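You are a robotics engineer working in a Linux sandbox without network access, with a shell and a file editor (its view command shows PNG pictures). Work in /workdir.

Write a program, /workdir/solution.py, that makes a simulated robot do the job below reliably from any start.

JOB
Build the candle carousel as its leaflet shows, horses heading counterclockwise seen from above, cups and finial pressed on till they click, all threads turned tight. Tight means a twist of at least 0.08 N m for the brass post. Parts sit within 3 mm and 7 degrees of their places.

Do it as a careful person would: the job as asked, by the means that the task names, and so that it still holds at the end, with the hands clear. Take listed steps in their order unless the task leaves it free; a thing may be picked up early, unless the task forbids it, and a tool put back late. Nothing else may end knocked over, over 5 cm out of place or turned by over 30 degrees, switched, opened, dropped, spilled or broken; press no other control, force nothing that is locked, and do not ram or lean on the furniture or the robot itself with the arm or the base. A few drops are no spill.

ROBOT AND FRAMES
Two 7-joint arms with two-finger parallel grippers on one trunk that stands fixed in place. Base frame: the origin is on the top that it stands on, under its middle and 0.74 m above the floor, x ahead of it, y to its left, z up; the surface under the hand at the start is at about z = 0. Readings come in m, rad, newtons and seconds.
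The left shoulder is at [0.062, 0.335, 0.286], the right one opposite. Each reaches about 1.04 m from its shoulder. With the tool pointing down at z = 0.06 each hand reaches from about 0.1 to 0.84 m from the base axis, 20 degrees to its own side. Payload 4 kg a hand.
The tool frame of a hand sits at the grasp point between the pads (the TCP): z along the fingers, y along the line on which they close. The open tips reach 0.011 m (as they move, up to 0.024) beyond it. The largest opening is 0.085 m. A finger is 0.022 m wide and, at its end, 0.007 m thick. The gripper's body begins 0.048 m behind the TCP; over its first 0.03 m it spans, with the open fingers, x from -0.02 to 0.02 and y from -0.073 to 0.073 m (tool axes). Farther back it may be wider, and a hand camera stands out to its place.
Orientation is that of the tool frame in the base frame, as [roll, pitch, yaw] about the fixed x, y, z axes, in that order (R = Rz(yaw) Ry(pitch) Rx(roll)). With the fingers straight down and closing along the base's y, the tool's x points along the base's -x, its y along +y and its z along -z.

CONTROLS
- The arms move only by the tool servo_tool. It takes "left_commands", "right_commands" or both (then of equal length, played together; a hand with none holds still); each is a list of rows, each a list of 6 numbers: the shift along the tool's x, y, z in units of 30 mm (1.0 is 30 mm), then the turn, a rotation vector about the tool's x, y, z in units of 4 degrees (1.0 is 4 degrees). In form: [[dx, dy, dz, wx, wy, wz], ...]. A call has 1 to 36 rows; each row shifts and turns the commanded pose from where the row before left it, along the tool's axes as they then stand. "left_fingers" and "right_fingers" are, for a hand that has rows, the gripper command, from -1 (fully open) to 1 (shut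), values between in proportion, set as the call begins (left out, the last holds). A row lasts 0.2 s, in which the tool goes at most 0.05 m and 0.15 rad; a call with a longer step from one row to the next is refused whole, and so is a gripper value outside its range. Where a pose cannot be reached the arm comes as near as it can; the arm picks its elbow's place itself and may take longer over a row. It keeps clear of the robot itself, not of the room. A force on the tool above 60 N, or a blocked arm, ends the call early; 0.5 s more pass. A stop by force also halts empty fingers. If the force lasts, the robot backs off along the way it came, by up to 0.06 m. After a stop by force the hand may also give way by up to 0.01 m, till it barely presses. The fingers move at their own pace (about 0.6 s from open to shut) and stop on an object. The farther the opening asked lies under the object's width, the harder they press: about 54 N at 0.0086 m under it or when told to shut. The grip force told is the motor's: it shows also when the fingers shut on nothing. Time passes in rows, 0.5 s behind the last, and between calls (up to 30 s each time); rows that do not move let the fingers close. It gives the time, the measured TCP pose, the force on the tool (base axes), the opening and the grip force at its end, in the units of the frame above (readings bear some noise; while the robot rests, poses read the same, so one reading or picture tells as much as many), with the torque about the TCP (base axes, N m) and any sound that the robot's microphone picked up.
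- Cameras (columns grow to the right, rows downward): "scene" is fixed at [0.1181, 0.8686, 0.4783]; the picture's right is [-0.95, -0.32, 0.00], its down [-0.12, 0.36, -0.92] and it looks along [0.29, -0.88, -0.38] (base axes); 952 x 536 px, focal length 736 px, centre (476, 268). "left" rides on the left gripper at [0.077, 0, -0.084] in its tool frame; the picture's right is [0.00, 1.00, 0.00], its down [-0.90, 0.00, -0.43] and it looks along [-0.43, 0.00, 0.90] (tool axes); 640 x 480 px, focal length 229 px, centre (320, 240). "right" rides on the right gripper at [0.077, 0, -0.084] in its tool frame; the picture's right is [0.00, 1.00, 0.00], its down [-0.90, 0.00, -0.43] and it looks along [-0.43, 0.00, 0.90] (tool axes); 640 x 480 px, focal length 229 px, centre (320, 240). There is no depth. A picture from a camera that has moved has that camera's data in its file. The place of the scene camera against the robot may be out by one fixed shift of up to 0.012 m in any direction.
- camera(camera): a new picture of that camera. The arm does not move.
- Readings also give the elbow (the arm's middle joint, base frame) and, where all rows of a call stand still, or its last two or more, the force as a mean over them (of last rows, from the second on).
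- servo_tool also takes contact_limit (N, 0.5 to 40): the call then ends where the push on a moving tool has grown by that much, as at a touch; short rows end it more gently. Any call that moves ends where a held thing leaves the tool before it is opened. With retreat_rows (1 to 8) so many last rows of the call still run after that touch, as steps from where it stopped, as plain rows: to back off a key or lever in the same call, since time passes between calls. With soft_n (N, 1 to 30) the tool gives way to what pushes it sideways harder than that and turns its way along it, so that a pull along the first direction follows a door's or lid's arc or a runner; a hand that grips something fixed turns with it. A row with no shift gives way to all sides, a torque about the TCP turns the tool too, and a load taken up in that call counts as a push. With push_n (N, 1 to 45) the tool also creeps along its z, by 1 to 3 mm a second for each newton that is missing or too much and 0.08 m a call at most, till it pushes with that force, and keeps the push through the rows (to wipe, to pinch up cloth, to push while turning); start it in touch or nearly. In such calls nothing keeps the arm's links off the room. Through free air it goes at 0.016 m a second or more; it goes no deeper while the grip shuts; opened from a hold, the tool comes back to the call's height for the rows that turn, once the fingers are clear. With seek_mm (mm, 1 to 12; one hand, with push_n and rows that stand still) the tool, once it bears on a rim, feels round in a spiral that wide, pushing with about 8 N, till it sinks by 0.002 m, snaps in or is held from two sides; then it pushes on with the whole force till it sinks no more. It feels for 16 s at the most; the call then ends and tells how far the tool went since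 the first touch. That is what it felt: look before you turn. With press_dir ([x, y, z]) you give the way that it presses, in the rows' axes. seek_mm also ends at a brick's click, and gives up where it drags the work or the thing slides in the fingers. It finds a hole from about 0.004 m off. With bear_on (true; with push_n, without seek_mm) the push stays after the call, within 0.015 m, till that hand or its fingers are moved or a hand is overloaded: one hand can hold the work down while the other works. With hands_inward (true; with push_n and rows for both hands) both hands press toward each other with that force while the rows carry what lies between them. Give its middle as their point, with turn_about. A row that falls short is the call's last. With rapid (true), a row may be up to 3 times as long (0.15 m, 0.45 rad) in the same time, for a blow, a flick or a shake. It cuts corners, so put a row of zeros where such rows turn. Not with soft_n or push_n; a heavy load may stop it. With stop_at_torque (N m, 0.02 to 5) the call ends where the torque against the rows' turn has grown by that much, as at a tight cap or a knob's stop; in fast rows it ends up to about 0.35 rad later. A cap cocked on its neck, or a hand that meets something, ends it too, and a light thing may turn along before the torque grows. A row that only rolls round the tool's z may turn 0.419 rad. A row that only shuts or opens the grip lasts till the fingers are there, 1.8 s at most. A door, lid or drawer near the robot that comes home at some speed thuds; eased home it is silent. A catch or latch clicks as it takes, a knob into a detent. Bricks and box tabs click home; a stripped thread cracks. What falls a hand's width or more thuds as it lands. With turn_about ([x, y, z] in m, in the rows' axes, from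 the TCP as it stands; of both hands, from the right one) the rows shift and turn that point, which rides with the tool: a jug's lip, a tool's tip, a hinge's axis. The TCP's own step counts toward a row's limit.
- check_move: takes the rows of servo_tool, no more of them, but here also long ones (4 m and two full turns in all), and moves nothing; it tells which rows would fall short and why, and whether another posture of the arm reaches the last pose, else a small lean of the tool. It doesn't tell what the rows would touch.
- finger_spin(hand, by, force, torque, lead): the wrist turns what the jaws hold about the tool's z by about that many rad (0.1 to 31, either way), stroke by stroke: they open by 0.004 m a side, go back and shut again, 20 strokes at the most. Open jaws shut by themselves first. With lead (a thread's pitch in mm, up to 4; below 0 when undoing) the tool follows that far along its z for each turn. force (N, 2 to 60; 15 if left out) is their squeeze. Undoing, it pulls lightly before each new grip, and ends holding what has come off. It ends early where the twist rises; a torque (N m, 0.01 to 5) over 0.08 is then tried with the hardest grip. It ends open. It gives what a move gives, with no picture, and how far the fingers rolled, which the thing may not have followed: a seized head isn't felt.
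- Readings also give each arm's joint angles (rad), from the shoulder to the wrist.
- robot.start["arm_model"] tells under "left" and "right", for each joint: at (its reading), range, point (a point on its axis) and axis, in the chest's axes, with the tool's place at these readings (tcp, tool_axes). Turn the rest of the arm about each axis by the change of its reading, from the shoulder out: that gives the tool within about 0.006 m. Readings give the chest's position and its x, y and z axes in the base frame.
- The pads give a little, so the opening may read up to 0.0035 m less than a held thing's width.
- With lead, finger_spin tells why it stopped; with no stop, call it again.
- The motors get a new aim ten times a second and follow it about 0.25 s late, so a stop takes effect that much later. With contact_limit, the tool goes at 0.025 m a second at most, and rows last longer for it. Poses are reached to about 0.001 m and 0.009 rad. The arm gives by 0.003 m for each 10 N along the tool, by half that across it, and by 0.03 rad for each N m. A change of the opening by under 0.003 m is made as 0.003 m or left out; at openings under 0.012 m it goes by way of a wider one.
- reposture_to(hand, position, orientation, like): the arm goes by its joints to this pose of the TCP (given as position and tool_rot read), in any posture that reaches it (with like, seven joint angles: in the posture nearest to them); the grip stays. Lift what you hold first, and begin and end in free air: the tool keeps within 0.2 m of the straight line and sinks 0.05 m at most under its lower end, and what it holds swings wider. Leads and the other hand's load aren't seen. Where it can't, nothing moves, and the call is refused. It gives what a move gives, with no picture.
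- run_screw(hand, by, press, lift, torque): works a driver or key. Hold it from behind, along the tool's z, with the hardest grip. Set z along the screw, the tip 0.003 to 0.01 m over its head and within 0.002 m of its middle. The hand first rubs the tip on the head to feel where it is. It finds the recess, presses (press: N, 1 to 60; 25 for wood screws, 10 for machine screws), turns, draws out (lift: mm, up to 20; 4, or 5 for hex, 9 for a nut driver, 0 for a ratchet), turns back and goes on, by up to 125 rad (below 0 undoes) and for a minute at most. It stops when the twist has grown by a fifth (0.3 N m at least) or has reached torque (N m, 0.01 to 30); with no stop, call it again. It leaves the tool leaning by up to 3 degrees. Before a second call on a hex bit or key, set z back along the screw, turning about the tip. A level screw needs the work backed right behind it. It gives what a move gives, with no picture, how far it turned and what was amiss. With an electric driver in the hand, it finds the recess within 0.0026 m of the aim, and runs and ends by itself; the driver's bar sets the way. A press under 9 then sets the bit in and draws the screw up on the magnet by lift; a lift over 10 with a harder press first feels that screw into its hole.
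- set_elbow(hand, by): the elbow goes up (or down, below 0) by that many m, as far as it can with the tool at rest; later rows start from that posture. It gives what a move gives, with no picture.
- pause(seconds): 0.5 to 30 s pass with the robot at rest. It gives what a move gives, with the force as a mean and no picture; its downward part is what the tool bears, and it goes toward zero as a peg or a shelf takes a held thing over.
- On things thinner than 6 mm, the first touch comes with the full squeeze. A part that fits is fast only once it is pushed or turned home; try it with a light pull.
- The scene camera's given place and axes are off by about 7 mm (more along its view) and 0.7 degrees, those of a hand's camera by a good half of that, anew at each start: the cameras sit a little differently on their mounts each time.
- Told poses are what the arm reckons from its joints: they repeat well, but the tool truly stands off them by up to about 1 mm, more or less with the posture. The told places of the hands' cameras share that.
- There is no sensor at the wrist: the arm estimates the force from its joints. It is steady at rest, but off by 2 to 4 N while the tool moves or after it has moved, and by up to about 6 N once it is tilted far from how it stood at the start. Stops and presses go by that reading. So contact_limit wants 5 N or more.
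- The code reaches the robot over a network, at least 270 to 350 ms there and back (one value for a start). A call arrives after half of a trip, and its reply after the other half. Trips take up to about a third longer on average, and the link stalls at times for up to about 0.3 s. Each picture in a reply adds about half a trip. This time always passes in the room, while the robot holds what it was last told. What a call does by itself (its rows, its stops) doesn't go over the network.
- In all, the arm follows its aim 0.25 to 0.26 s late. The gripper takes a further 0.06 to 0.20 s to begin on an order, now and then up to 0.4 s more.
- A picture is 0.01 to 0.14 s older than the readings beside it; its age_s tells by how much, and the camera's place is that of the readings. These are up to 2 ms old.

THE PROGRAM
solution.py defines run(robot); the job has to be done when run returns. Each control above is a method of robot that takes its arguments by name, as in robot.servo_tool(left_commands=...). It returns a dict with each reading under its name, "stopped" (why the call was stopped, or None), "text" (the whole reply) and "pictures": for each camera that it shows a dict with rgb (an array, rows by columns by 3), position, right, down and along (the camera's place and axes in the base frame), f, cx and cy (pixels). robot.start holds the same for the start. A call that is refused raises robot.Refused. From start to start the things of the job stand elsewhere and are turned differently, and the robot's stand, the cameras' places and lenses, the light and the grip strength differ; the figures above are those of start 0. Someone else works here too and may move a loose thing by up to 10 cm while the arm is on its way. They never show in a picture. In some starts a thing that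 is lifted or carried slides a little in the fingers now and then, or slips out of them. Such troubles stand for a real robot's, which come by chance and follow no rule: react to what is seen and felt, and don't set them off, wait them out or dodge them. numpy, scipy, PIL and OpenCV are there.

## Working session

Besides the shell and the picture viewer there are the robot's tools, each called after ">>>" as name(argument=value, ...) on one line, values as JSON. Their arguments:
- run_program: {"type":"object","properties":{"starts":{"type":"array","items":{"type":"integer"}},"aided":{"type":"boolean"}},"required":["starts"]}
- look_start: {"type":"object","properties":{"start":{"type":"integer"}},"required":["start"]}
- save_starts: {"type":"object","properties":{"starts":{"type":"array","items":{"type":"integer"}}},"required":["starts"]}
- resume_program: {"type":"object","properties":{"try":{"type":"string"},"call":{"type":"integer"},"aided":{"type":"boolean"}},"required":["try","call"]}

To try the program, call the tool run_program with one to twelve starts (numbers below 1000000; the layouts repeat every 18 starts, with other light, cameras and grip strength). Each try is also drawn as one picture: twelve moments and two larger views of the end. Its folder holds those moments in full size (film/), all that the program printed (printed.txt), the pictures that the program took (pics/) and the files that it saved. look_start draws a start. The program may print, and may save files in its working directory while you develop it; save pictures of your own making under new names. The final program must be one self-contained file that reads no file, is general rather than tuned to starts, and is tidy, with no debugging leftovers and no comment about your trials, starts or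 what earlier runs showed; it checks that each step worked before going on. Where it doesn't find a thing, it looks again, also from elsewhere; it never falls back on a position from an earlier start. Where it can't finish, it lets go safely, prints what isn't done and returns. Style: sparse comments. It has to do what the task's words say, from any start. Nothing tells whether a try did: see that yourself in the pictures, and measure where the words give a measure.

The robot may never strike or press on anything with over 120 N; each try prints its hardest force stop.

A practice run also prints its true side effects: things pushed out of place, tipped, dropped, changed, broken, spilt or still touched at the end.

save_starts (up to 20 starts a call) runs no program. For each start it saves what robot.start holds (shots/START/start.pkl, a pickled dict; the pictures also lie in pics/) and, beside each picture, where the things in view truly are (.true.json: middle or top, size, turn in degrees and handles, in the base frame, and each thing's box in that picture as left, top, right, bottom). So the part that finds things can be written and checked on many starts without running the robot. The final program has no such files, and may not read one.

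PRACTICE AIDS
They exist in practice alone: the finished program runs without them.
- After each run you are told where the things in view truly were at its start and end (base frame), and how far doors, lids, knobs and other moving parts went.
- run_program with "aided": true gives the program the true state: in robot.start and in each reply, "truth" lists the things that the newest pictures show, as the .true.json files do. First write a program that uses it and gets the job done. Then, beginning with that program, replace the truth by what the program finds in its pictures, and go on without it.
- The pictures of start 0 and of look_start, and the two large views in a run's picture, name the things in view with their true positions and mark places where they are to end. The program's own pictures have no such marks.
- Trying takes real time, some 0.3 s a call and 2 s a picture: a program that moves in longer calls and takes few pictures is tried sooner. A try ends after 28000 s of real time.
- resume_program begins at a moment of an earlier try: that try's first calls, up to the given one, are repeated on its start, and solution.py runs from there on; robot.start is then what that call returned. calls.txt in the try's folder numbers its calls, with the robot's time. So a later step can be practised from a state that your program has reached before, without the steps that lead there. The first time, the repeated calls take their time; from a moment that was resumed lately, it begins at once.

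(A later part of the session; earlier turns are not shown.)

```bash
cd /workdir && wc -l src/*.py && cat exp/conf.py exp/drops.py && cat build.sh
```

```text
  155 src/a_geom.py
   93 src/b_shapes.py
  188 src/c_arm.py
  314 src/d_vision.py
  225 src/e_find.py
  247 src/f_plan.py
  286 src/g_scene.py
  307 src/h_task.py
 1815 total
DROPCONF = (set(COUNTS), 0.4, 5)


import zlib
DROP_KINDS, DROP_RATE, DROP_MOST = DROPCONF
_rng = {}
_travel = Scene.travel
def travel(b, arm, goal, opening=None):
    st = _rng.setdefault('s', dict(r=np.random.default_rng(zlib.crc32(b.robot.start['pictures']['left']['rgb'].tobytes())), n=0, kinds=set()))
    r = st['r']
    if arm.load and arm.load.kind in DROP_KINDS and arm.load.kind not in st['kinds'] and st['n'] < DROP_MOST and r.random() < DROP_RATE:
        st['n'] += 1; st['kinds'].add(arm.load.kind)
        path, _ = b.room_for(None, arm).route(arm, arm.joints, arm.pose, goal, arm.opening, arm.load, True)
        if path:
            k = int(r.random() ** 2 * len(path)) + 1
            arm.servo(path[:k] + path[k - 1:k])
            tipped = arm.pose @ frame(turn=r.normal(0, 0.15, 3))
            if b.room_for(None, arm).clear([tipped], arm.opening, arm.load, 0.004): arm.line(tipped)
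            log('NOTE DROP', arm.load.kind, f'{k}/{len(path)}', brief(arm.held.pose))
            arm.stand(opening=arm.width + 0.012)
            raise Trouble('dropped')
    return _travel(b, arm, goal, opening)
Scene.travel = travel
#!/bin/bash
cd /workdir
cat src/*.py "$@" > solution.py
python3 -c "import ast;ast.parse(open('solution.py').read())"
```

```bash
cd /workdir && cat src/h_task.py
```

```text
# ---------------------------------------------------------------- building

MOST_TRIES = 16


class Builder(Scene):
    def __init__(self, robot):
        super().__init__(robot)
        self.arm, self.refuge, self.misses, self.spurned = self.arms[0], None, 0, []

    def aim(self, goal, within, point=(0, 0, 0)):
        """Goes to the pose, then shifts till that point of the tool is where it should be."""
        arm = self.arm
        arm.servo(blend(arm.pose, goal, 0.015) + [goal])
        for _ in range(3):
            miss = apply(goal, point) - apply(arm.pose, point)
            if norm(miss * (1, 1, 0.3)) < within:
                break
            arm.line(shifted(arm.pose, miss))

    def go_over(self, goal, shift, opening=None):
        self.refuge = None
        if not self.travel(self.arm, shifted(goal, shift), opening):
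            raise Trouble('the hand did not get there')
        self.refuge = self.arm.pose

    def come_down(self, plan):
        """Brings the open fingers round the part, as it is seen from just above."""
        arm, part = plan.arm, plan.part
        self.arm, arm.width = arm, plan.width
        self.spurned.append(plan)
        self.go_over(plan.pick, plan.hover, plan.width + PICK_GAP)
        grip, view, others = inverse(part.pose) @ plan.pick, self.look(arm), self.all_but(part)
        if agreement(part, view, others)[1] > 0.4:
            seen = settle(part, [view], others, 0.004, 0.1, (8, 4, 2))
            if score(seen, [view], others) < 0.25:
                raise Trouble(f'the {part.kind} is not where it was')
            part.pose = seen.pose
        pick = part.pose @ grip
        arm.line(shifted(pick, UP * 0.004), 0.006, contact_limit=9)
        if arm.pose[2, 3] > pick[2, 3] + 0.007:
            raise Trouble(f'the hand met something over the {part.kind}')
        self.aim(pick, 0.0006 if part.kind == 'post' else 0.0015)
        return grip

    def fetch(self, plan):
        arm, part, grip = plan.arm, plan.part, self.come_down(plan)
        arm.stand(opening=plan.width - SQUEEZE)
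        if not arm.grips:
            raise Trouble(f'the {part.kind} is not in the fingers')
        held = inverse(arm.pose) @ part.pose
        arm.load, self.misses = part.at(shifted(held, (0, inverse(grip)[1, 3] - held[1, 3], 0))), 0
        arm.servo([shifted(arm.pose, UP * 0.005)] + blend(arm.pose, shifted(arm.pose, plan.hover), 0.015))

    def check_hold(self, view):
        """Allows for the load having slid down in the fingers."""
        arm, others = self.arm, self.all_but()
        lowered = [arm.held.at(shifted(arm.held.pose, -UP * drop)) for drop in np.arange(-0.004, 0.017, 0.002)]
        part = max(lowered, key=lambda thing: snugness([thing], [view], others))
        part.pose = fit([part], [view], others, [0.0003, 0.0003, 0.002, 0, 0, 0], np.eye(4), (3, 2)) @ part.pose
        if arm.held.bottom - part.bottom > 0.0042:
            arm.load.pose = inverse(arm.pose) @ part.pose

    def press(self, force, **options):
        return self.arm.stand(5, push_n=force, press_dir=self.arm.down, **options)

    def insert(self, seat):
        """Lowers the load on to its seat, feeling for the way in wherever it lands on a rim."""
        arm, entry, slack = self.arm, SEATS[self.arm.load.kind].entry, SEATS[self.arm.load.kind].slack
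        arm.sounds = ''
        for seeks_left in reversed(range(4 if entry > 0.03 else 3)):
            height = arm.held.pose[2, 3] - seat[2, 3]
            arm.rise(-height - 0.006, 0.004 if height > 0.03 else 0.002, contact_limit=6)
            if arm.held.pose[2, 3] - seat[2, 3] < slack or 'snap' in arm.sounds:
                return
            if seeks_left:
                self.press(8, seek_mm=3)
        raise Trouble(f'the {arm.load.kind} does not go in')

    def click_home(self):
        arm = self.arm
        for force in (25, 35, 45):
            if 'snap' not in arm.sounds:
                self.press(force)
        if 'snap' not in arm.sounds:
            arm.rise(-0.01, 0.001, contact_limit=8)
        if 'snap' not in arm.sounds:
            raise Trouble(f'the {arm.load.kind} did not click')

    def screw_tight(self):
        arm = self.arm
        for _ in range(4):
            reply = arm.take(self.robot.finger_spin(hand=arm.side, by=12, force=20, torque=0.13, lead=1))
            if 'torque asked' in str(reply['stopped']):
                return
        raise Trouble('the post did not come tight')

    def release(self, pose, placed):
        arm, part = self.arm, self.arm.load.original
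        part.pose, part.placed, arm.load, self.spurned = pose, placed, None, []
        arm.stand(opening=arm.width + RELEASE_GAP)
        arm.rise(HOVER, 0.012)

    def deliver(self, seat, place):
        arm, part = self.arm, self.arm.load.original
        kind, entry = part.kind, SEATS[part.kind].entry
        self.go_over(place, UP * (entry + PLACE_HOVER))
        view = self.look(arm)
        self.check_hold(view)
        if not self.sight_work([view]):
            if not self.sight_work(self.look_round(arm, self.base.middle) + [view]):
                raise Trouble('the base is not where it was')
            self.go_over(place, UP * (entry + PLACE_HOVER))
        seat = min(self.seats(kind), key=lambda pose: norm((pose - seat)[:2, 3]))
        if kind != 'horse':
            seat = upright(seat[:3, 3], heading(arm.held.pose[:3, 0]))
        self.aim(shifted(seat @ inverse(arm.load.pose), UP * (entry + 0.007)), 0.0006, arm.load.pose[:3, 3])
        self.insert(seat)
        if kind in ('cup', 'finial'):
            self.click_home()
        if kind == 'post':
            self.screw_tight()
        self.release(seat, True)
        view = self.look(arm)
        self.sight_work([view])
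        if kind not in FAST and score(part, [view], self.all_but(part)) < 0.3:
            self.things.remove(part)
            raise Trouble(f'the {kind} is not to be seen in its place')

    def set_down(self, stops):
        arm = self.arm
        found = onward(arm, stops, self.room_for(None, arm), 0)
        if not found:
            raise Trouble(f'there is no room to put the {arm.load.kind} down')
        self.go_over(found[1], UP * PLACE_HOVER)
        arm.rise(-arm.held.bottom - 0.003, 0.002, contact_limit=5)
        self.release(shifted(arm.held.pose, -UP * arm.held.bottom), False)

    def free_spots(self, part):
        """Places on the table within easy reach, the roomiest first."""
        points = self.room_for(part).points
        spots = np.array(list(itertools.product(np.arange(0.16, 0.5, 0.02), np.arange(-0.5, 0.7, 0.02))))
        room = np.minimum(cdist(spots, points[points[:, 2] < 0.15, :2]).min(1) - part.shape.radius, 0.06)
        reach = cdist(spots, [arm.shoulder[:2] for arm in self.arms])
        charge = 0.02 * (ramp(reach, 0.62, 0.8) + ramp(reach, 0.3, 0.15)).sum(1) - room
        order = np.argsort(charge + 0.02 * norm(spots - part.middle[:2], axis=1))
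        chosen = []
        for spot in spots[order][room[order] > 0.01]:
            if all(norm(spot - other) > 0.09 for other in chosen):
                chosen.append(spot)
        return chosen[:6]

    def stops(self, part, spot):
        """The poses in which the part could be left at a spot: standing, or lying if it lay before."""
        lying = FALLEN[part.kind][:1] if part.kind != 'horse' and lean(part.pose) > 0.1 else []
        return [upright((*spot, 0), yaw) @ resting(part.kind, tip) for tip in [(0, 0)] + lying
                for yaw in rad(np.arange(0, 360, 30 if part.kind == 'horse' or any(tip) else 360))]

    def put_aside(self):
        part = self.arm.load.original
        self.set_down([stop for spot in self.free_spots(part) for stop in self.stops(part, spot)])

    def transfers(self, parts, goals, steepest=STEEPEST):
        """The ways to bring one of the parts to a goal, the best first, and those like one that has failed later."""
        def charge(plan):
            return plan.charge + sum(3 for failed in self.spurned if failed.arm is plan.arm
                                     and norm((failed.pick - plan.pick) * (1, 1, 1, 30)) < 1)

        return sorted(options(self.arms, parts, goals, self.room_for, steepest), key=charge)

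    def to_seats(self, parts, seats):
        kind = parts[0].kind
        return [plan for plan in self.transfers(parts, seats, SEATS[kind].steepest) if kind != 'horse' or plan.width < 0.02]

    def staging(self, part, seats):
        """A transfer to a free spot from which the part can be taken to a seat."""
        for spot in self.free_spots(part):
            stops = self.stops(part, spot)
            there = self.transfers([part], stops)
            on = there and self.to_seats([part.at(stop) for stop in stops], seats)
            both = [([plan for plan in there if plan.seat is stop], [plan for plan in on if plan.part.pose is stop])
                    for stop in stops]
            for first, second in sorted(filter(all, both), key=lambda pair: pair[0][0].charge + pair[1][0].charge)[:4]:
                plan = (first_feasible(second, self.room_for, SEATS[part.kind].entry, 6)
                        and first_feasible(first, self.room_for, 0, 10))
                if plan:
                    return plan
        return None

    def turn_turntable(self, horses):
        """Turns a free pocket to where one of the horses can be brought to it; False if that does not help."""
        turntable, = self.of_kind('turntable', True)
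        riding = [turntable] + self.of_kind('horse', True)
        for angle in rad([60, -60, 120, -120, 180]):
            self.move(riding, self.about_post(angle))
            seats = self.free_seats('horse')
            helps = (first_feasible(self.to_seats(horses, seats), self.room_for, SEATS['horse'].entry, 10)
                     or any(self.staging(horse, seats) for horse in horses))
            self.move(riding, self.about_post(-angle))
            plan = helps and pinch_from_above(self.arms, turntable, self.room_for)
            if plan:
                self.come_down(plan)
                self.arm.take(self.robot.finger_spin(hand=self.arm.side, by=-angle, force=5))
                self.arm.rise(HOVER, 0.012)
                self.move(riding, self.about_post(angle))
                self.search(self.arm, self.base.middle)
                return True
        return False

    def drag(self, part):
        """Draws a part that leaves no room for the fingers into the open, with their tips on top of it."""
        found = dragging(self.arms, part, self.room_for)
        if not found:
            return False
        self.arm, touch, shift = found
        self.arm.width = 0.0
        self.go_over(touch, UP * 0.02, 0.0)
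        self.arm.rise(-0.025, 0.003, contact_limit=5)
        self.arm.line(shifted(self.arm.pose, shift), 0.005, push_n=6, press_dir=self.arm.down)
        self.arm.rise(HOVER, 0.012)
        self.things.remove(part)
        self.search(self.arm, part.middle + shift)
        return True

    def mount(self, kind):
        """Brings one part to its seat, or a step nearer to that."""
        seat, seats, rehearsed = SEATS[kind], self.free_seats(kind), None
        if not self.arm.load:
            parts = self.of_kind(kind, False)
            if not parts:
                raise Trouble(f'a {kind} is missing')
            direct = first_feasible(self.to_seats(parts, seats), self.room_for, seat.entry)
            plan = direct or next(filter(None, (self.staging(part, seats) for part in parts)), None)
            if not plan:
                if kind == 'horse' and self.turn_turntable(parts) or any(map(self.drag, parts)):
                    return
                raise Trouble(f'there is no way to get a {kind} to its place')
            self.fetch(plan)
            if not direct:
                return self.set_down([plan.seat])
            rehearsed = plan.seat, plan.place
        found = self.misses < 2 and onward(self.arm, seats, self.room_for(None, self.arm), seat.entry, seat.steepest)
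        if not (found or rehearsed):
            return self.put_aside()
        self.deliver(*(found or rehearsed))
        if kind in ('horse', 'finial') and kind not in self.to_do():
            self.search(self.arm, self.base.middle)

    def back_off(self):
        """Gets the hand, with its load if it still has one, up out of the work."""
        arm = self.arm
        if arm.load:
            part, arm.load = arm.load, None
            arm.stand(opening=arm.width - SQUEEZE)
            if arm.grips:
                arm.load = part
            else:
                self.things.remove(part.original)
        if self.refuge is not None and arm.pose[2, 3] < self.refuge[2, 3] - 0.005:
            if not arm.load:
                arm.stand(opening=max(arm.opening, arm.width + RELEASE_GAP))
            arm.rise(0.012, 0.004)
            arm.line(shifted(self.refuge, UP * 0.005), 0.01)
        self.refuge = None

    def recover(self):
        """Takes stock after a step has failed; when it has failed often, its parts are looked for afresh."""
        spot = self.arm.pose[:3, 3]
        self.back_off()
        if self.misses % 3 == 0 and not self.arm.load:
            self.doubted += self.of_kind(self.to_do()[0], False)
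            self.things = [thing for thing in self.things if thing not in self.doubted]
        self.search(self.arm, self.base.middle if self.arm.load else spot, 0.42 if self.misses < 3 else 0.3)

    def build(self):
        tries, upset = Counter(), False
        while self.to_do() and tries[len(self.work)] < MOST_TRIES:
            tries[len(self.work)] += 1
            try:
                if upset:
                    self.recover()
                else:
                    self.mount(self.to_do()[0])
                    self.park(self.arm)
                upset = False
            except (Trouble, self.robot.Refused) as trouble:
                print('Trouble:', trouble)
                upset, self.misses = True, self.misses + 1

    def stand_down(self):
        self.back_off()
        if self.arm.load:
            self.put_aside()
        self.park(self.arm)


def run(robot):
    builder = Builder(robot)
    try:
        builder.explore()
        builder.build()
        builder.stand_down()
    except (Trouble, robot.Refused) as trouble:
        print('Stopped:', trouble)
    print('Not done: ' + ', '.join(builder.to_do()) if builder.to_do() else 'The carousel is built.')
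```

```bash
cd /workdir && cat src/g_scene.py && cat exp/debug.py
```

```text
# ---------------------------------------------------------------- keeping track of the table

# In the leaflet's order: the height of a seated part's foot, how far above that it first meets what it goes on,
# how far above that it counts as having found its way in, and the hand's greatest tilt.
Seat = namedtuple('Seat', 'foot entry slack steepest', defaults=[STEEPEST])
SEATS = {'cup': Seat(0.022, 0.008, 0.004), 'post': Seat(0.022, 0.010, 0.0065, 0.05),
         'turntable': Seat(0.036, 0.158, 0.012), 'horse': Seat(0.040, 0.0075, 0.003),
         'candle': Seat(0.034, 0.014, 0.007), 'canopy': Seat(0.106, 0.088, 0.012),
         'fan': Seat(0.148, 0.046, 0.012), 'finial': Seat(0.1845, 0.0095, 0.005)}
POCKET_RADIUS = 0.0391
BASE_TOP, TURNTABLE_TOP = 0.022, 0.047
LARGE = ('base', 'turntable', 'canopy', 'fan', 'post', 'block')
FAST = ('base', 'cup', 'post', 'finial')
SPINNING = (('turntable', 'horse'), ('canopy',), ('fan',))
# Where each hand takes its pictures: x, y and yaw.
SURVEY = {'left': [(0.47, y, 0) for y in (0.72, 0.52, 0.32, 0.12)] + [(0.13, -0.05, -0.5)]
          + [(0.24, y, 0) for y in (0.12, 0.32, 0.52, 0.72)],
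          'right': [(0.47, y, 0) for y in (-0.62, -0.44, -0.26, -0.08)] + [(0.13, 0.1, 0.5)]
          + [(0.24, y, 0) for y in (-0.08, -0.26, -0.44, -0.62)]}
# Each further survey is shifted in x, y and z, and turned.
SURVEY_CHANGES = [(0, 0, 0, 0), (0.07, 0.09, -0.03, 0.7), (-0.04, -0.08, -0.05, -0.7), (0.03, 0.15, 0.03, 1.4)]


def around(point, reach):
    return point[:2] - reach, point[:2] + reach


class Scene:
    def __init__(self, robot):
        self.robot = robot
        readings = dict(robot.start)
        self.arms = [Arm(robot, side, readings) for side in ('left', 'right')]
        self.lenses = {arm: Lens(inverse(arm.pose) @ camera_pose(robot.start['pictures'][arm.side])) for arm in self.arms}
        feet = [frame((*arm.shoulder[:2], 0)) for arm in self.arms]
        self.fixed = [Thing('mast', np.eye(4), MAST)] + [Thing('pedestal', foot, PEDESTAL) for foot in feet]
        self.upper_arms = {arm: Thing('arm', foot, UPPER_ARM_AT_REST) for arm, foot in zip(self.arms, feet)}
        self.things, self.doubted, self.clutter = [], [], np.zeros((0, 3))
        self.changes = itertools.cycle(SURVEY_CHANGES)

    def all_but(self, *things):
        """What stands on the table, other than these things and those in a hand."""
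        originals = [thing.original for thing in (*things, *(arm.load for arm in self.arms)) if thing]
        return [thing for thing in self.fixed + self.things if thing not in originals]

    def of_kind(self, kind, placed):
        return [thing for thing in self.things if thing.kind == kind and thing.placed == placed]

    @property
    def base(self):
        return next((thing for thing in self.things if thing.kind == 'base'), None)

    @property
    def work(self):
        return [thing for thing in self.things if thing.placed or thing.kind == 'base']

    def missing(self, kinds):
        counts = Counter({kind: COUNTS.get(kind, 1) for kind in kinds})
        return counts - Counter(thing.kind for thing in self.things)

    def to_do(self):
        return [kind for kind in SEATS if len(self.of_kind(kind, True)) < COUNTS[kind]]

    def seats(self, kind):
        if kind == 'horse':
            turntable = self.of_kind('turntable', True)[0].pose
            poses = [turntable @ spin(angle) @ upright((POCKET_RADIUS, 0, 0), PI / 2) for angle in POCKET_ANGLES]
        else:
            poses = [self.base.pose @ stud for stud in STUDS] if COUNTS[kind] == 4 else [self.base.pose]
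        return [shifted(pose, UP * (SEATS[kind].foot - pose[2, 3])) for pose in poses]

    def free_seats(self, kind):
        return [seat for seat in self.seats(kind)
                if all(norm((seat - part.pose)[:2, 3]) > 0.02 for part in self.of_kind(kind, True))]

    def room_for(self, part, arm=None):
        idle = [thing for other, thing in self.upper_arms.items() if arm and other is not arm]
        return Room(np.vstack([self.clutter] + [thing.points for thing in self.all_but(part) + idle]))

    def look(self, arm):
        picture = self.robot.camera(camera=arm.side)['pictures'][arm.side]
        return View(picture, self.lenses[arm], arm.opening, arm.held)

    def travel(self, arm, goal, opening=None):
        """Moves the hand through free air; False if there is no way."""
        width = arm.opening if opening is None else max(opening, arm.opening)
        path, _ = self.room_for(None, arm).route(arm, arm.joints, arm.pose, goal, width, arm.load, bool(arm.load))
        if path:
            arm.servo(path + path[-1:], opening)
        return bool(path) and norm(arm.pose[:3, 3] - goal[:3, 3]) < 0.006

    def park(self, arm):
        if norm(arm.pose - arm.home) > 0.03 and not self.travel(arm, arm.home):
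            arm.rise(max(arm.home[2, 3] - arm.pose[2, 3], 0))
        if np.abs(arm.joints - arm.posture(arm.home)[0][0]).max() > 0.3:
            arm.reposture(arm.home)

    def tour(self, arm, poses):
        """Takes a picture from each of the poses that the hand can get to."""
        views = [self.look(arm) for pose in poses
                 if arm.posture(pose)[1][0] > 0 and self.travel(arm, pose, None if arm.load else 0.085)]
        if not arm.load:
            self.park(arm)
        return views

    def survey(self):
        dx, dy, dz, turn = next(self.changes)
        return [view for arm in self.arms for view in self.tour(arm, [
            tool_pose((x + dx, y + dy * arm.sign, 0.3 + dz), yaw + turn * arm.sign) for x, y, yaw in SURVEY[arm.side]])]

    def look_round(self, first, centre, height=0.23):
        """Pictures of a spot from several sides, each from higher up or farther off where there is no room."""
        views = []
        for arm in sorted(self.arms, key=lambda other: other is not first):
            if len(views) < 3 and (arm is first or not first.load):
                room = self.room_for(None, arm)
                stands = [(-0.12, 0.3)] if arm.load else [(0.07, height), (0.07, 0.23), (0.07, 0.28), (0, 0.3)]
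                sides = [[tool_pose((*centre[:2], z), yaw) @ frame((out, 0, 0)) for out, z in stands]
                         for yaw in heading(centre - arm.shoulder) + rad([-135, -45, 45, 135])]
                sides = [[pose for pose in side if arm.posture(pose)[1][0] > 0 and room.hand_gap(0.085, pose) > 0.025]
                         for side in sides]
                views += self.tour(arm, [side[0] for side in sides if side])
        return views

    def calibrate(self, arm, views):
        out = (self.base.middle - arm.shoulder)[:2]
        spot = arm.shoulder[:2] + out * min(1, 0.66 / norm(out))
        stops = [(-2.2, 0.2), (-0.75, 0.2), (0.75, 0.2), (2.2, 0.2), (1.5, 0.13), (0, 0.13), (-1.5, 0.13)]
        close = self.tour(arm, [tool_pose((*spot, z), heading(out) + yaw) for yaw, z in stops])
        lens, base = self.lenses[arm], self.base
        mine = [view for view in views if view.lens is lens and view.inside(view.project(base.middle), 20)]
        calibrate(lens, mine + close, base, self.all_but(base))
        return close

    def explore(self):
        for arm in self.arms[::-1]:
            arm.rise(max(arm.home[2, 3] - arm.pose[2, 3], 0))
            arm.reposture(arm.home)
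        views = self.survey()
        self.fixed += find_leaflets(views)
        self.things = detect(Counter(LARGE), views, self.fixed, least=0.3)
        if not self.base:
            views += self.survey() + self.survey()
            self.things = detect(Counter(LARGE), views, self.fixed, least=0.3)
        if self.base:
            for arm in self.arms:
                views += self.calibrate(arm, views)
        self.things = []
        for kinds in (LARGE, COUNTS):
            self.things += detect(self.missing(kinds), views, self.all_but())
        if self.missing(COUNTS):
            views += self.survey()
            self.things += detect(self.missing(COUNTS), views, self.all_but(), fallen=COUNTS)
        if not self.base:
            raise Trouble('the base is not in sight')
        self.clutter = find_clutter(views, self.all_but())

    def move(self, things, motion):
        for thing in things:
            thing.pose = motion @ thing.pose

    def about_post(self, angle):
        return self.base.pose @ spin(angle) @ inverse(self.base.pose)

    def find_turn(self, things, views, span):
        """Turns the things about the post, by up to the span, to where their outlines fit the pictures."""
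        others = self.all_but(*things)

        def worth(angle):
            moved = [thing.at(self.about_post(angle) @ thing.pose) for thing in things]
            return edge_hits(moved, views, others).sum() + 10 * (angle == 0)

        count = int(np.ceil(span / 0.06))
        self.move(things, self.about_post(max(0.06 * np.arange(-count, count + 1), key=worth)))
        self.move(things, fit(things, views, others, [0.001, 0.001, 0, 0, 0, 0.06], self.base.pose, (4, 2)))

    def sight_work(self, views, span=0.36, reaches=(8, 4, 2)):
        """Measures anew where the base stands and how the parts on the post are turned; False if it is not there."""
        fast = [thing for thing in self.work if thing.kind in FAST]
        others = self.all_but(*fast)
        self.move(self.work, fit(fast, views, others, [0.004, 0.004, 0, 0, 0, 0.05], self.base.pose, reaches))
        for kinds in SPINNING:
            group = [thing for thing in self.work if thing.kind in kinds]
            if group:
                self.find_turn(group, views[:2], span if len(group) > 1 else PI / FOLDS[kinds[0]])
        return snugness(fast, views, others) > 0.4

    def find_work(self, views):
        """Finds the base, with all that is on it, after it has been moved."""
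        work, others, grid = self.work, self.all_but(*self.work), Grid(*around(self.base.middle, 0.25))

        def rim_fit(guess):
            motion = frame((guess.pose - self.base.pose)[:3, 3])
            base, shown = self.base.at(motion @ self.base.pose), best_views(guess, views, others)
            rest = others + [thing.at(motion @ thing.pose) for thing in work if thing is not self.base]
            nudge = fit([base], shown, rest, [0.01, 0.01, 0, 0, 0, 0], np.eye(4), (14, 8, 4))
            return snugness([base.at(nudge @ base.pose)], shown, rest), nudge @ motion, shown

        def worth(angle):
            things = [thing.at(self.about_post(angle) @ thing.pose) for thing in work]
            return sum(score(thing, shown[:2], others + [other for other in things if other is not thing])
                       for thing in things if thing.kind in ('base', 'cup')) - 0.02 * abs(angle)

        guesses = [self.base] + proposals('base', np.eye(4), grid, grid.colours(views, others), 5)
        _, motion, shown = max(map(rim_fit, guesses), key=lambda found: found[0])
        self.move(work, motion)
        self.move(work, self.about_post(max(rad(np.arange(-180, 180, 4)), key=worth)))
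        self.sight_work(shown, PI)

    def is_gone(self, thing, views):
        """Whether the pictures show that the thing is not as it was thought to be; if it is, it is measured anew."""
        others = self.all_but(thing)
        shown = [view for view in best_views(thing, views, others)
                 if agreement(thing, view, others)[1] > 0.6 and norm(thing.middle - view.pose[:3, 3]) < 0.5]
        if not shown:
            return False
        if thing.placed:
            wrong = [shifted(thing.pose, UP * SEATS[thing.kind].entry), thing.pose @ spin(PI)]
            quality, *rivals = (score(thing.at(pose), shown, others) for pose in [thing.pose] + wrong)
            return quality < max(0.15, max(rivals) - 0.05)
        seen = settle(thing, shown, others)
        if len(shown) > 1:
            thing.pose = seen.pose
        return score(seen, shown, others) < 0.25

    def on_the_work(self, views):
        """Poses, each with its score, of the missing parts on the base, on the turntable or on a seat."""
        known, wanted, middle, ranked = self.all_but(), self.missing(COUNTS), self.base.middle, []
        decks = [(wanted, SHAPES['base'].high[0], BASE_TOP)]
        if self.to_do()[0] in ('horse', 'candle'):
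            decks.append((wanted & Counter(horse=3, candle=4), SHAPES['turntable'].high[0], TURNTABLE_TOP))
        for kinds, radius, floor in decks:
            found = [(quality, thing) for quality, thing in candidates(kinds, views, known, around(middle, radius), COUNTS, floor)
                     if norm((thing.middle - middle)[:2]) < radius]
            ranked += found + list(leaning(found, views, known))
        for kind in set(wanted) & set(self.to_do()[:1]):
            folds = FOLDS.get(kind, 0)
            yaws = [0, PI] if kind == 'horse' else np.arange(0, 2 * PI / folds, 0.1) if folds else [0]
            for seat, yaw in itertools.product(self.free_seats(kind), yaws):
                thing = Thing(kind, shifted(seat, UP * SEATS[kind].slack * (kind in FAST)) @ spin(yaw), placed=True)
                ranked.append((score(thing, best_views(thing, views, known) or views, known), thing))
        return [(quality * ramp(snugness([thing], best_views(thing, views, known), known), 0.2, 0.45), thing)
                for quality, thing in ranked if quality > 0.3]

    def is_seated(self, part):
        """Whether a part that has dropped on to a seat can stay as it is."""
        if not part.placed or part.kind in FAST:
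            return False
        return part.kind != 'horse' or any(norm(part.pose - seat) < 0.2 for seat in self.seats('horse'))

    def is_doubted(self, part):
        return any(other.kind == part.kind and norm(other.middle - part.middle) < 0.02 for other in self.doubted)

    def review(self, views, area, least):
        """Brings what is known up to date with the pictures, and returns the missing parts found in them."""
        shown = [view for view in best_views(self.base, views, self.all_but(self.base))
                 if agreement(self.base, view, [])[1] > 0.5]
        if shown and not self.sight_work(shown, PI):
            self.find_work(views)
        for thing in self.all_but(*self.fixed):
            if (thing not in self.work or thing.kind in ('horse', 'candle')) and self.is_gone(thing, views):
                self.things.remove(thing)
        known, wanted = self.all_but(), self.missing(COUNTS)
        if not wanted:
            return []
        ranked = candidates(wanted, views, known, area, COUNTS)
        ranked += list(leaning(ranked, views, known)) + (self.on_the_work(views) if shown else [])
        ranked = [(least + (quality - least) * (0.1 if self.is_doubted(part) else 1), part) for quality, part in ranked]
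        found = pick_out(ranked, wanted, known, least)
        for part in found:
            part.placed = self.is_seated(part)
            self.clutter = self.clutter[norm(self.clutter - part.middle, axis=1) > part.shape.radius + 0.005]
        self.things += found
        return found

    def search(self, arm, centre, least=0.42):
        """Looks round the spot, then over the whole table, and then closely at what has turned up."""
        found = self.review(self.look_round(arm, centre), around(centre, 0.3), least)
        if self.missing(COUNTS) and not arm.load:
            found += self.review(self.survey(), TABLE, least)
        for part in found:
            views = self.look_round(arm, part.middle, part.middle[2] + 0.12) if part in self.things else []
            if len(views) > 2:
                self.things.remove(part)
                self.review(views, around(part.middle, 0.08), least)


import builtins, pickle, time as _time, traceback, os, glob
LOG = open('log.txt', 'w')
np.set_printoptions(suppress=True, linewidth=220)
def log(*a): builtins.print(*a, file=LOG, flush=True)
def mm(v): return np.round(np.asarray(v) * 1000, 1)
def brief(p): return f'{mm(p[:3,3])} yaw {np.degrees(heading(p[:3,0])):.1f} lean {np.degrees(lean(p)):.1f}'
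NAMES = {'carousel base':'base','carousel turntable':'turntable','carousel horse':'horse','striped canopy':'canopy','wooden fan':'fan','short red candle':'candle','brass post':'post','yellow finial':'finial','candle cup':'cup'}
class Proxy:
    def __init__(s, robot, n=0):
        s.r, s.start, s.Refused, s.n, s.truth, s.b = robot, robot.start, robot.Refused, n, None, None
    def __getattr__(s, name):
        def call(**k):
            s.n += 1
            try: r = getattr(s.r, name)(**k)
            except s.Refused as e:
                log(f'  #{s.n} {name} REFUSED {e}'); raise
            if name == 'camera':
                s.truth = r.get('truth'); log(f'  #{s.n} camera {k["camera"]}'); return r
            if name == 'check_move':
                if 'fall short' in r['text']: log(f'  #{s.n} check', r['text'][:230].replace('\n', ' '))
                return r
            side = k.get('hand') or ('left' if 'left_commands' in k else 'right')
            o = {a: (len(b) if a.endswith('commands') else np.round(b, 3).tolist()) for a, b in k.items() if a not in ('hand', 'press_dir', 'like', 'orientation', 'position')}
            x = {a: b for a, b in r.items() if not a.startswith(('left_', 'right_', 'chest', 'stopped', 'left joints', 'right joints')) and a not in ('time', 'text', 'pictures', 'truth')}
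            log(f'  #{s.n} {name[:5]}', ' '.join(f'{a.replace("_commands","").replace("left_","").replace("right_","")}={b}' for a, b in o.items()), f't{r["time"]:.0f}', mm(r[side + '_position']), 'F', np.round(r[side + '_ft_force']), f'w{r[side + "_width"]*1000:.1f}', (r['stopped'] or '')[:70], str(x)[:260] if x else '')
            return r
        return call
def truth_of(b, part):
    T = [t for t in (b.robot.truth or []) if NAMES.get(t['name']) == part.kind]
    if not T: return ''
    t = min(T, key=lambda t: norm(t['centre'] - part.middle))
    return f"TRUTH {mm(t['centre'])} z {t['foot_top_z']} yaw {t['yaw']} tilt {t['tilt']} (mine {mm(part.middle)})"
def hook(cls, name, before=None, after=None):
    f = getattr(cls, name)
    def g(self, *a, **k):
        if before: before(self, *a, **k)
        r = f(self, *a, **k)
        if after: after(self, r, *a, **k)
        return r
    setattr(cls, name, g)
def save_state(b):
    pickle.dump(dict(start={k: v for k, v in b.robot.start.items() if k in ('arm_model', 'chest position')}, things=[(t.kind, t.pose, t.placed) for t in b.things],
                     leaflets=[(t.pose, t.shape.all_corners) for t in b.fixed if t.kind == 'leaflet'], clutter=b.clutter.astype(np.float16), readings={k: v for k, v in b.arms[0].readings.items() if k.startswith(('left_', 'right_'))},
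                     lenses=[(b.lenses[a].mount, b.lenses[a].offset) for a in b.arms]), open(f'state{b.robot.n}.pkl', 'wb'))
def load_state(robot, path):
    S = pickle.load(open(path, 'rb')); robot.start.update(S['start'])
    for k, v in S['readings'].items(): robot.start.setdefault(k, v)
    robot.start['pictures'] = pickle.load(open('/workdir/shots/0/start.pkl', 'rb'))['pictures']
    b = Builder(robot)
    for k, p, placed in S['things']: b.things.append(Thing(k, p)); b.things[-1].placed = placed
    b.fixed += [Thing('leaflet', p, Shape([('paper', c)], 1)) for p, c in S['leaflets']]; b.clutter = S['clutter'].astype(float)
    for a, (m, o) in zip(b.arms, S['lenses']): b.lenses[a].mount, b.lenses[a].offset = m, o
    return b
T0 = _time.time()
def on_mount(b, kind): log(f'== {kind} state{b.robot.n} real {_time.time()-T0:.0f}'); b.arm.load or save_state(b)
hook(Builder, 'mount', on_mount)
hook(Builder, 'fetch', lambda b, p: log(f' plan {p.arm.side} charge {p.charge:.2f} part {brief(p.part.pose)} tilts {np.degrees(tilt_of(p.pick)):.0f}/{np.degrees(tilt_of(p.place)):.0f} cam {p.pick[2,0]:.1f} w {p.width}'),
     lambda b, r, p: log(' fetched', brief(p.part.pose), truth_of(b, p.part)))
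def flip_scores(b, t, views, others):
    if t.kind != 'horse': return ''
    return ' flipped %.2f' % score(settle(turned(t, PI), views, others, 0.004, 0.1, (8, 4, 2)), views, others)
LOOKS = []
def on_look(b, v, arm):
    b.last = v
    LOOKS.append(dict(n=b.robot.n, side=arm.side, offset=v.lens.offset, mount=v.lens.mount, opening=arm.opening, tool=arm.pose, truth=b.robot.truth, things=[(t.kind, t.pose, t.placed) for t in b.things],
                      load=arm.load and (b.things.index(arm.load.original), arm.load.pose), caller=traceback.extract_stack()[-3].name))
    pickle.dump(LOOKS, open('looks.pkl', 'wb'))
hook(Scene, 'look', None, on_look)
def on_aim(b, goal, *a):
    if not b.arm.load and getattr(b, 'plan', None):
        t = b.plan.part; log(' hover score %.2f snug %.2f' % (score(t, [b.last], b.all_but(t)), snugness([t], [b.last], b.all_but(t))), flip_scores(b, t, [b.last], b.all_but(t)), truth_of(b, t))
hook(Builder, 'aim', on_aim)
hook(Builder, 'come_down', lambda b, p: setattr(b, 'plan', p))
hook(Builder, 'check_hold', lambda b, v: setattr(b, 'z0', b.arm.held.bottom), lambda b, r, v: (log(' in hand', truth_of(b, b.arm.held)), b.z0 != b.arm.held.bottom and log('NOTE slid %.1f' % (1000 * (b.z0 - b.arm.held.bottom)))))
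def fast_snug(b, v):
    fast = [t for t in b.work if t.kind in FAST]; return snugness(fast, v, b.all_but(*fast))
hook(Scene, 'sight_work', None, lambda b, r, v, *a: log(' base', r, 'snug %.2f' % fast_snug(b, v), brief(b.base.pose), truth_of(b, b.base), *[brief(t.pose) + truth_of(b, t) for t in b.of_kind('turntable', True) if 'horse' in b.to_do()]))
hook(Scene, 'find_work', lambda b, v: log('NOTE find_work'))
hook(Builder, 'drag', lambda b, p: log('NOTE drag', p.kind))
hook(Builder, 'turn_turntable', lambda b, p: log('NOTE turn'))
hook(Scene, 'is_gone', None, lambda b, r, t, v: r and log('NOTE gone', t.kind, t.placed, brief(t.pose)))
hook(Builder, 'insert', lambda b, seat: log(' insert at', brief(seat), 'foot', brief(b.arm.held.pose)), lambda b, r, seat: log(' inserted, foot', brief(b.arm.held.pose)))
hook(Builder, 'release', lambda b, *a: setattr(b, 'part', b.arm.load.original))
hook(Builder, 'deliver', lambda b, s, p: log(f' place tilt {np.degrees(tilt_of(p)):.0f} cam {p[2,0]:.1f}'), lambda b, r, s, p: log(' placed score %.2f seen %.2f' % agreement(b.part, b.last, b.all_but(b.part)), truth_of(b, b.part)))
hook(Scene, 'explore', None, lambda b, r: log(' found', [(t.kind, np.round(t.pose[:2, 3], 3).tolist()) for t in b.things], [(mm(l.offset[:3, 3]), np.round(np.degrees(rotvec(l.offset)), 2)) for l in b.lenses.values()]))
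def on_review(b, r, *a):
    for t in r: log('NOTE found', t.kind, 'PLACED' * t.placed, brief(t.pose), truth_of(b, t))
    log(' review', 'missing', dict(b.missing(COUNTS)), [(t['name'], t['centre'], t['tilt']) for t in b.robot.truth or [] if NAMES.get(t['name']) in b.missing(COUNTS)])
hook(Scene, 'review', None, on_review)
hook(Builder, 'set_down', None, lambda b, r, s: log(' set down', brief(b.part.pose)))
def print(*a): log('PRINT', *a); builtins.print(*a)
_run = run
def run(robot):
    try:
        if 'arm_model' in robot.start and robot.start.get('time', 0) < 0.5: _run(Proxy(robot))
        else:
            path = open('/workdir/resume.txt').read().strip()
            b = load_state(Proxy(robot, int(path.split('state')[-1][:-4])), path); b.build(); b.stand_down(); print(b.to_do())
    except Exception: log(traceback.format_exc()); builtins.print('CRASH', traceback.format_exc()[-200:])
    log('end real %.0f' % (_time.time() - T0))
```

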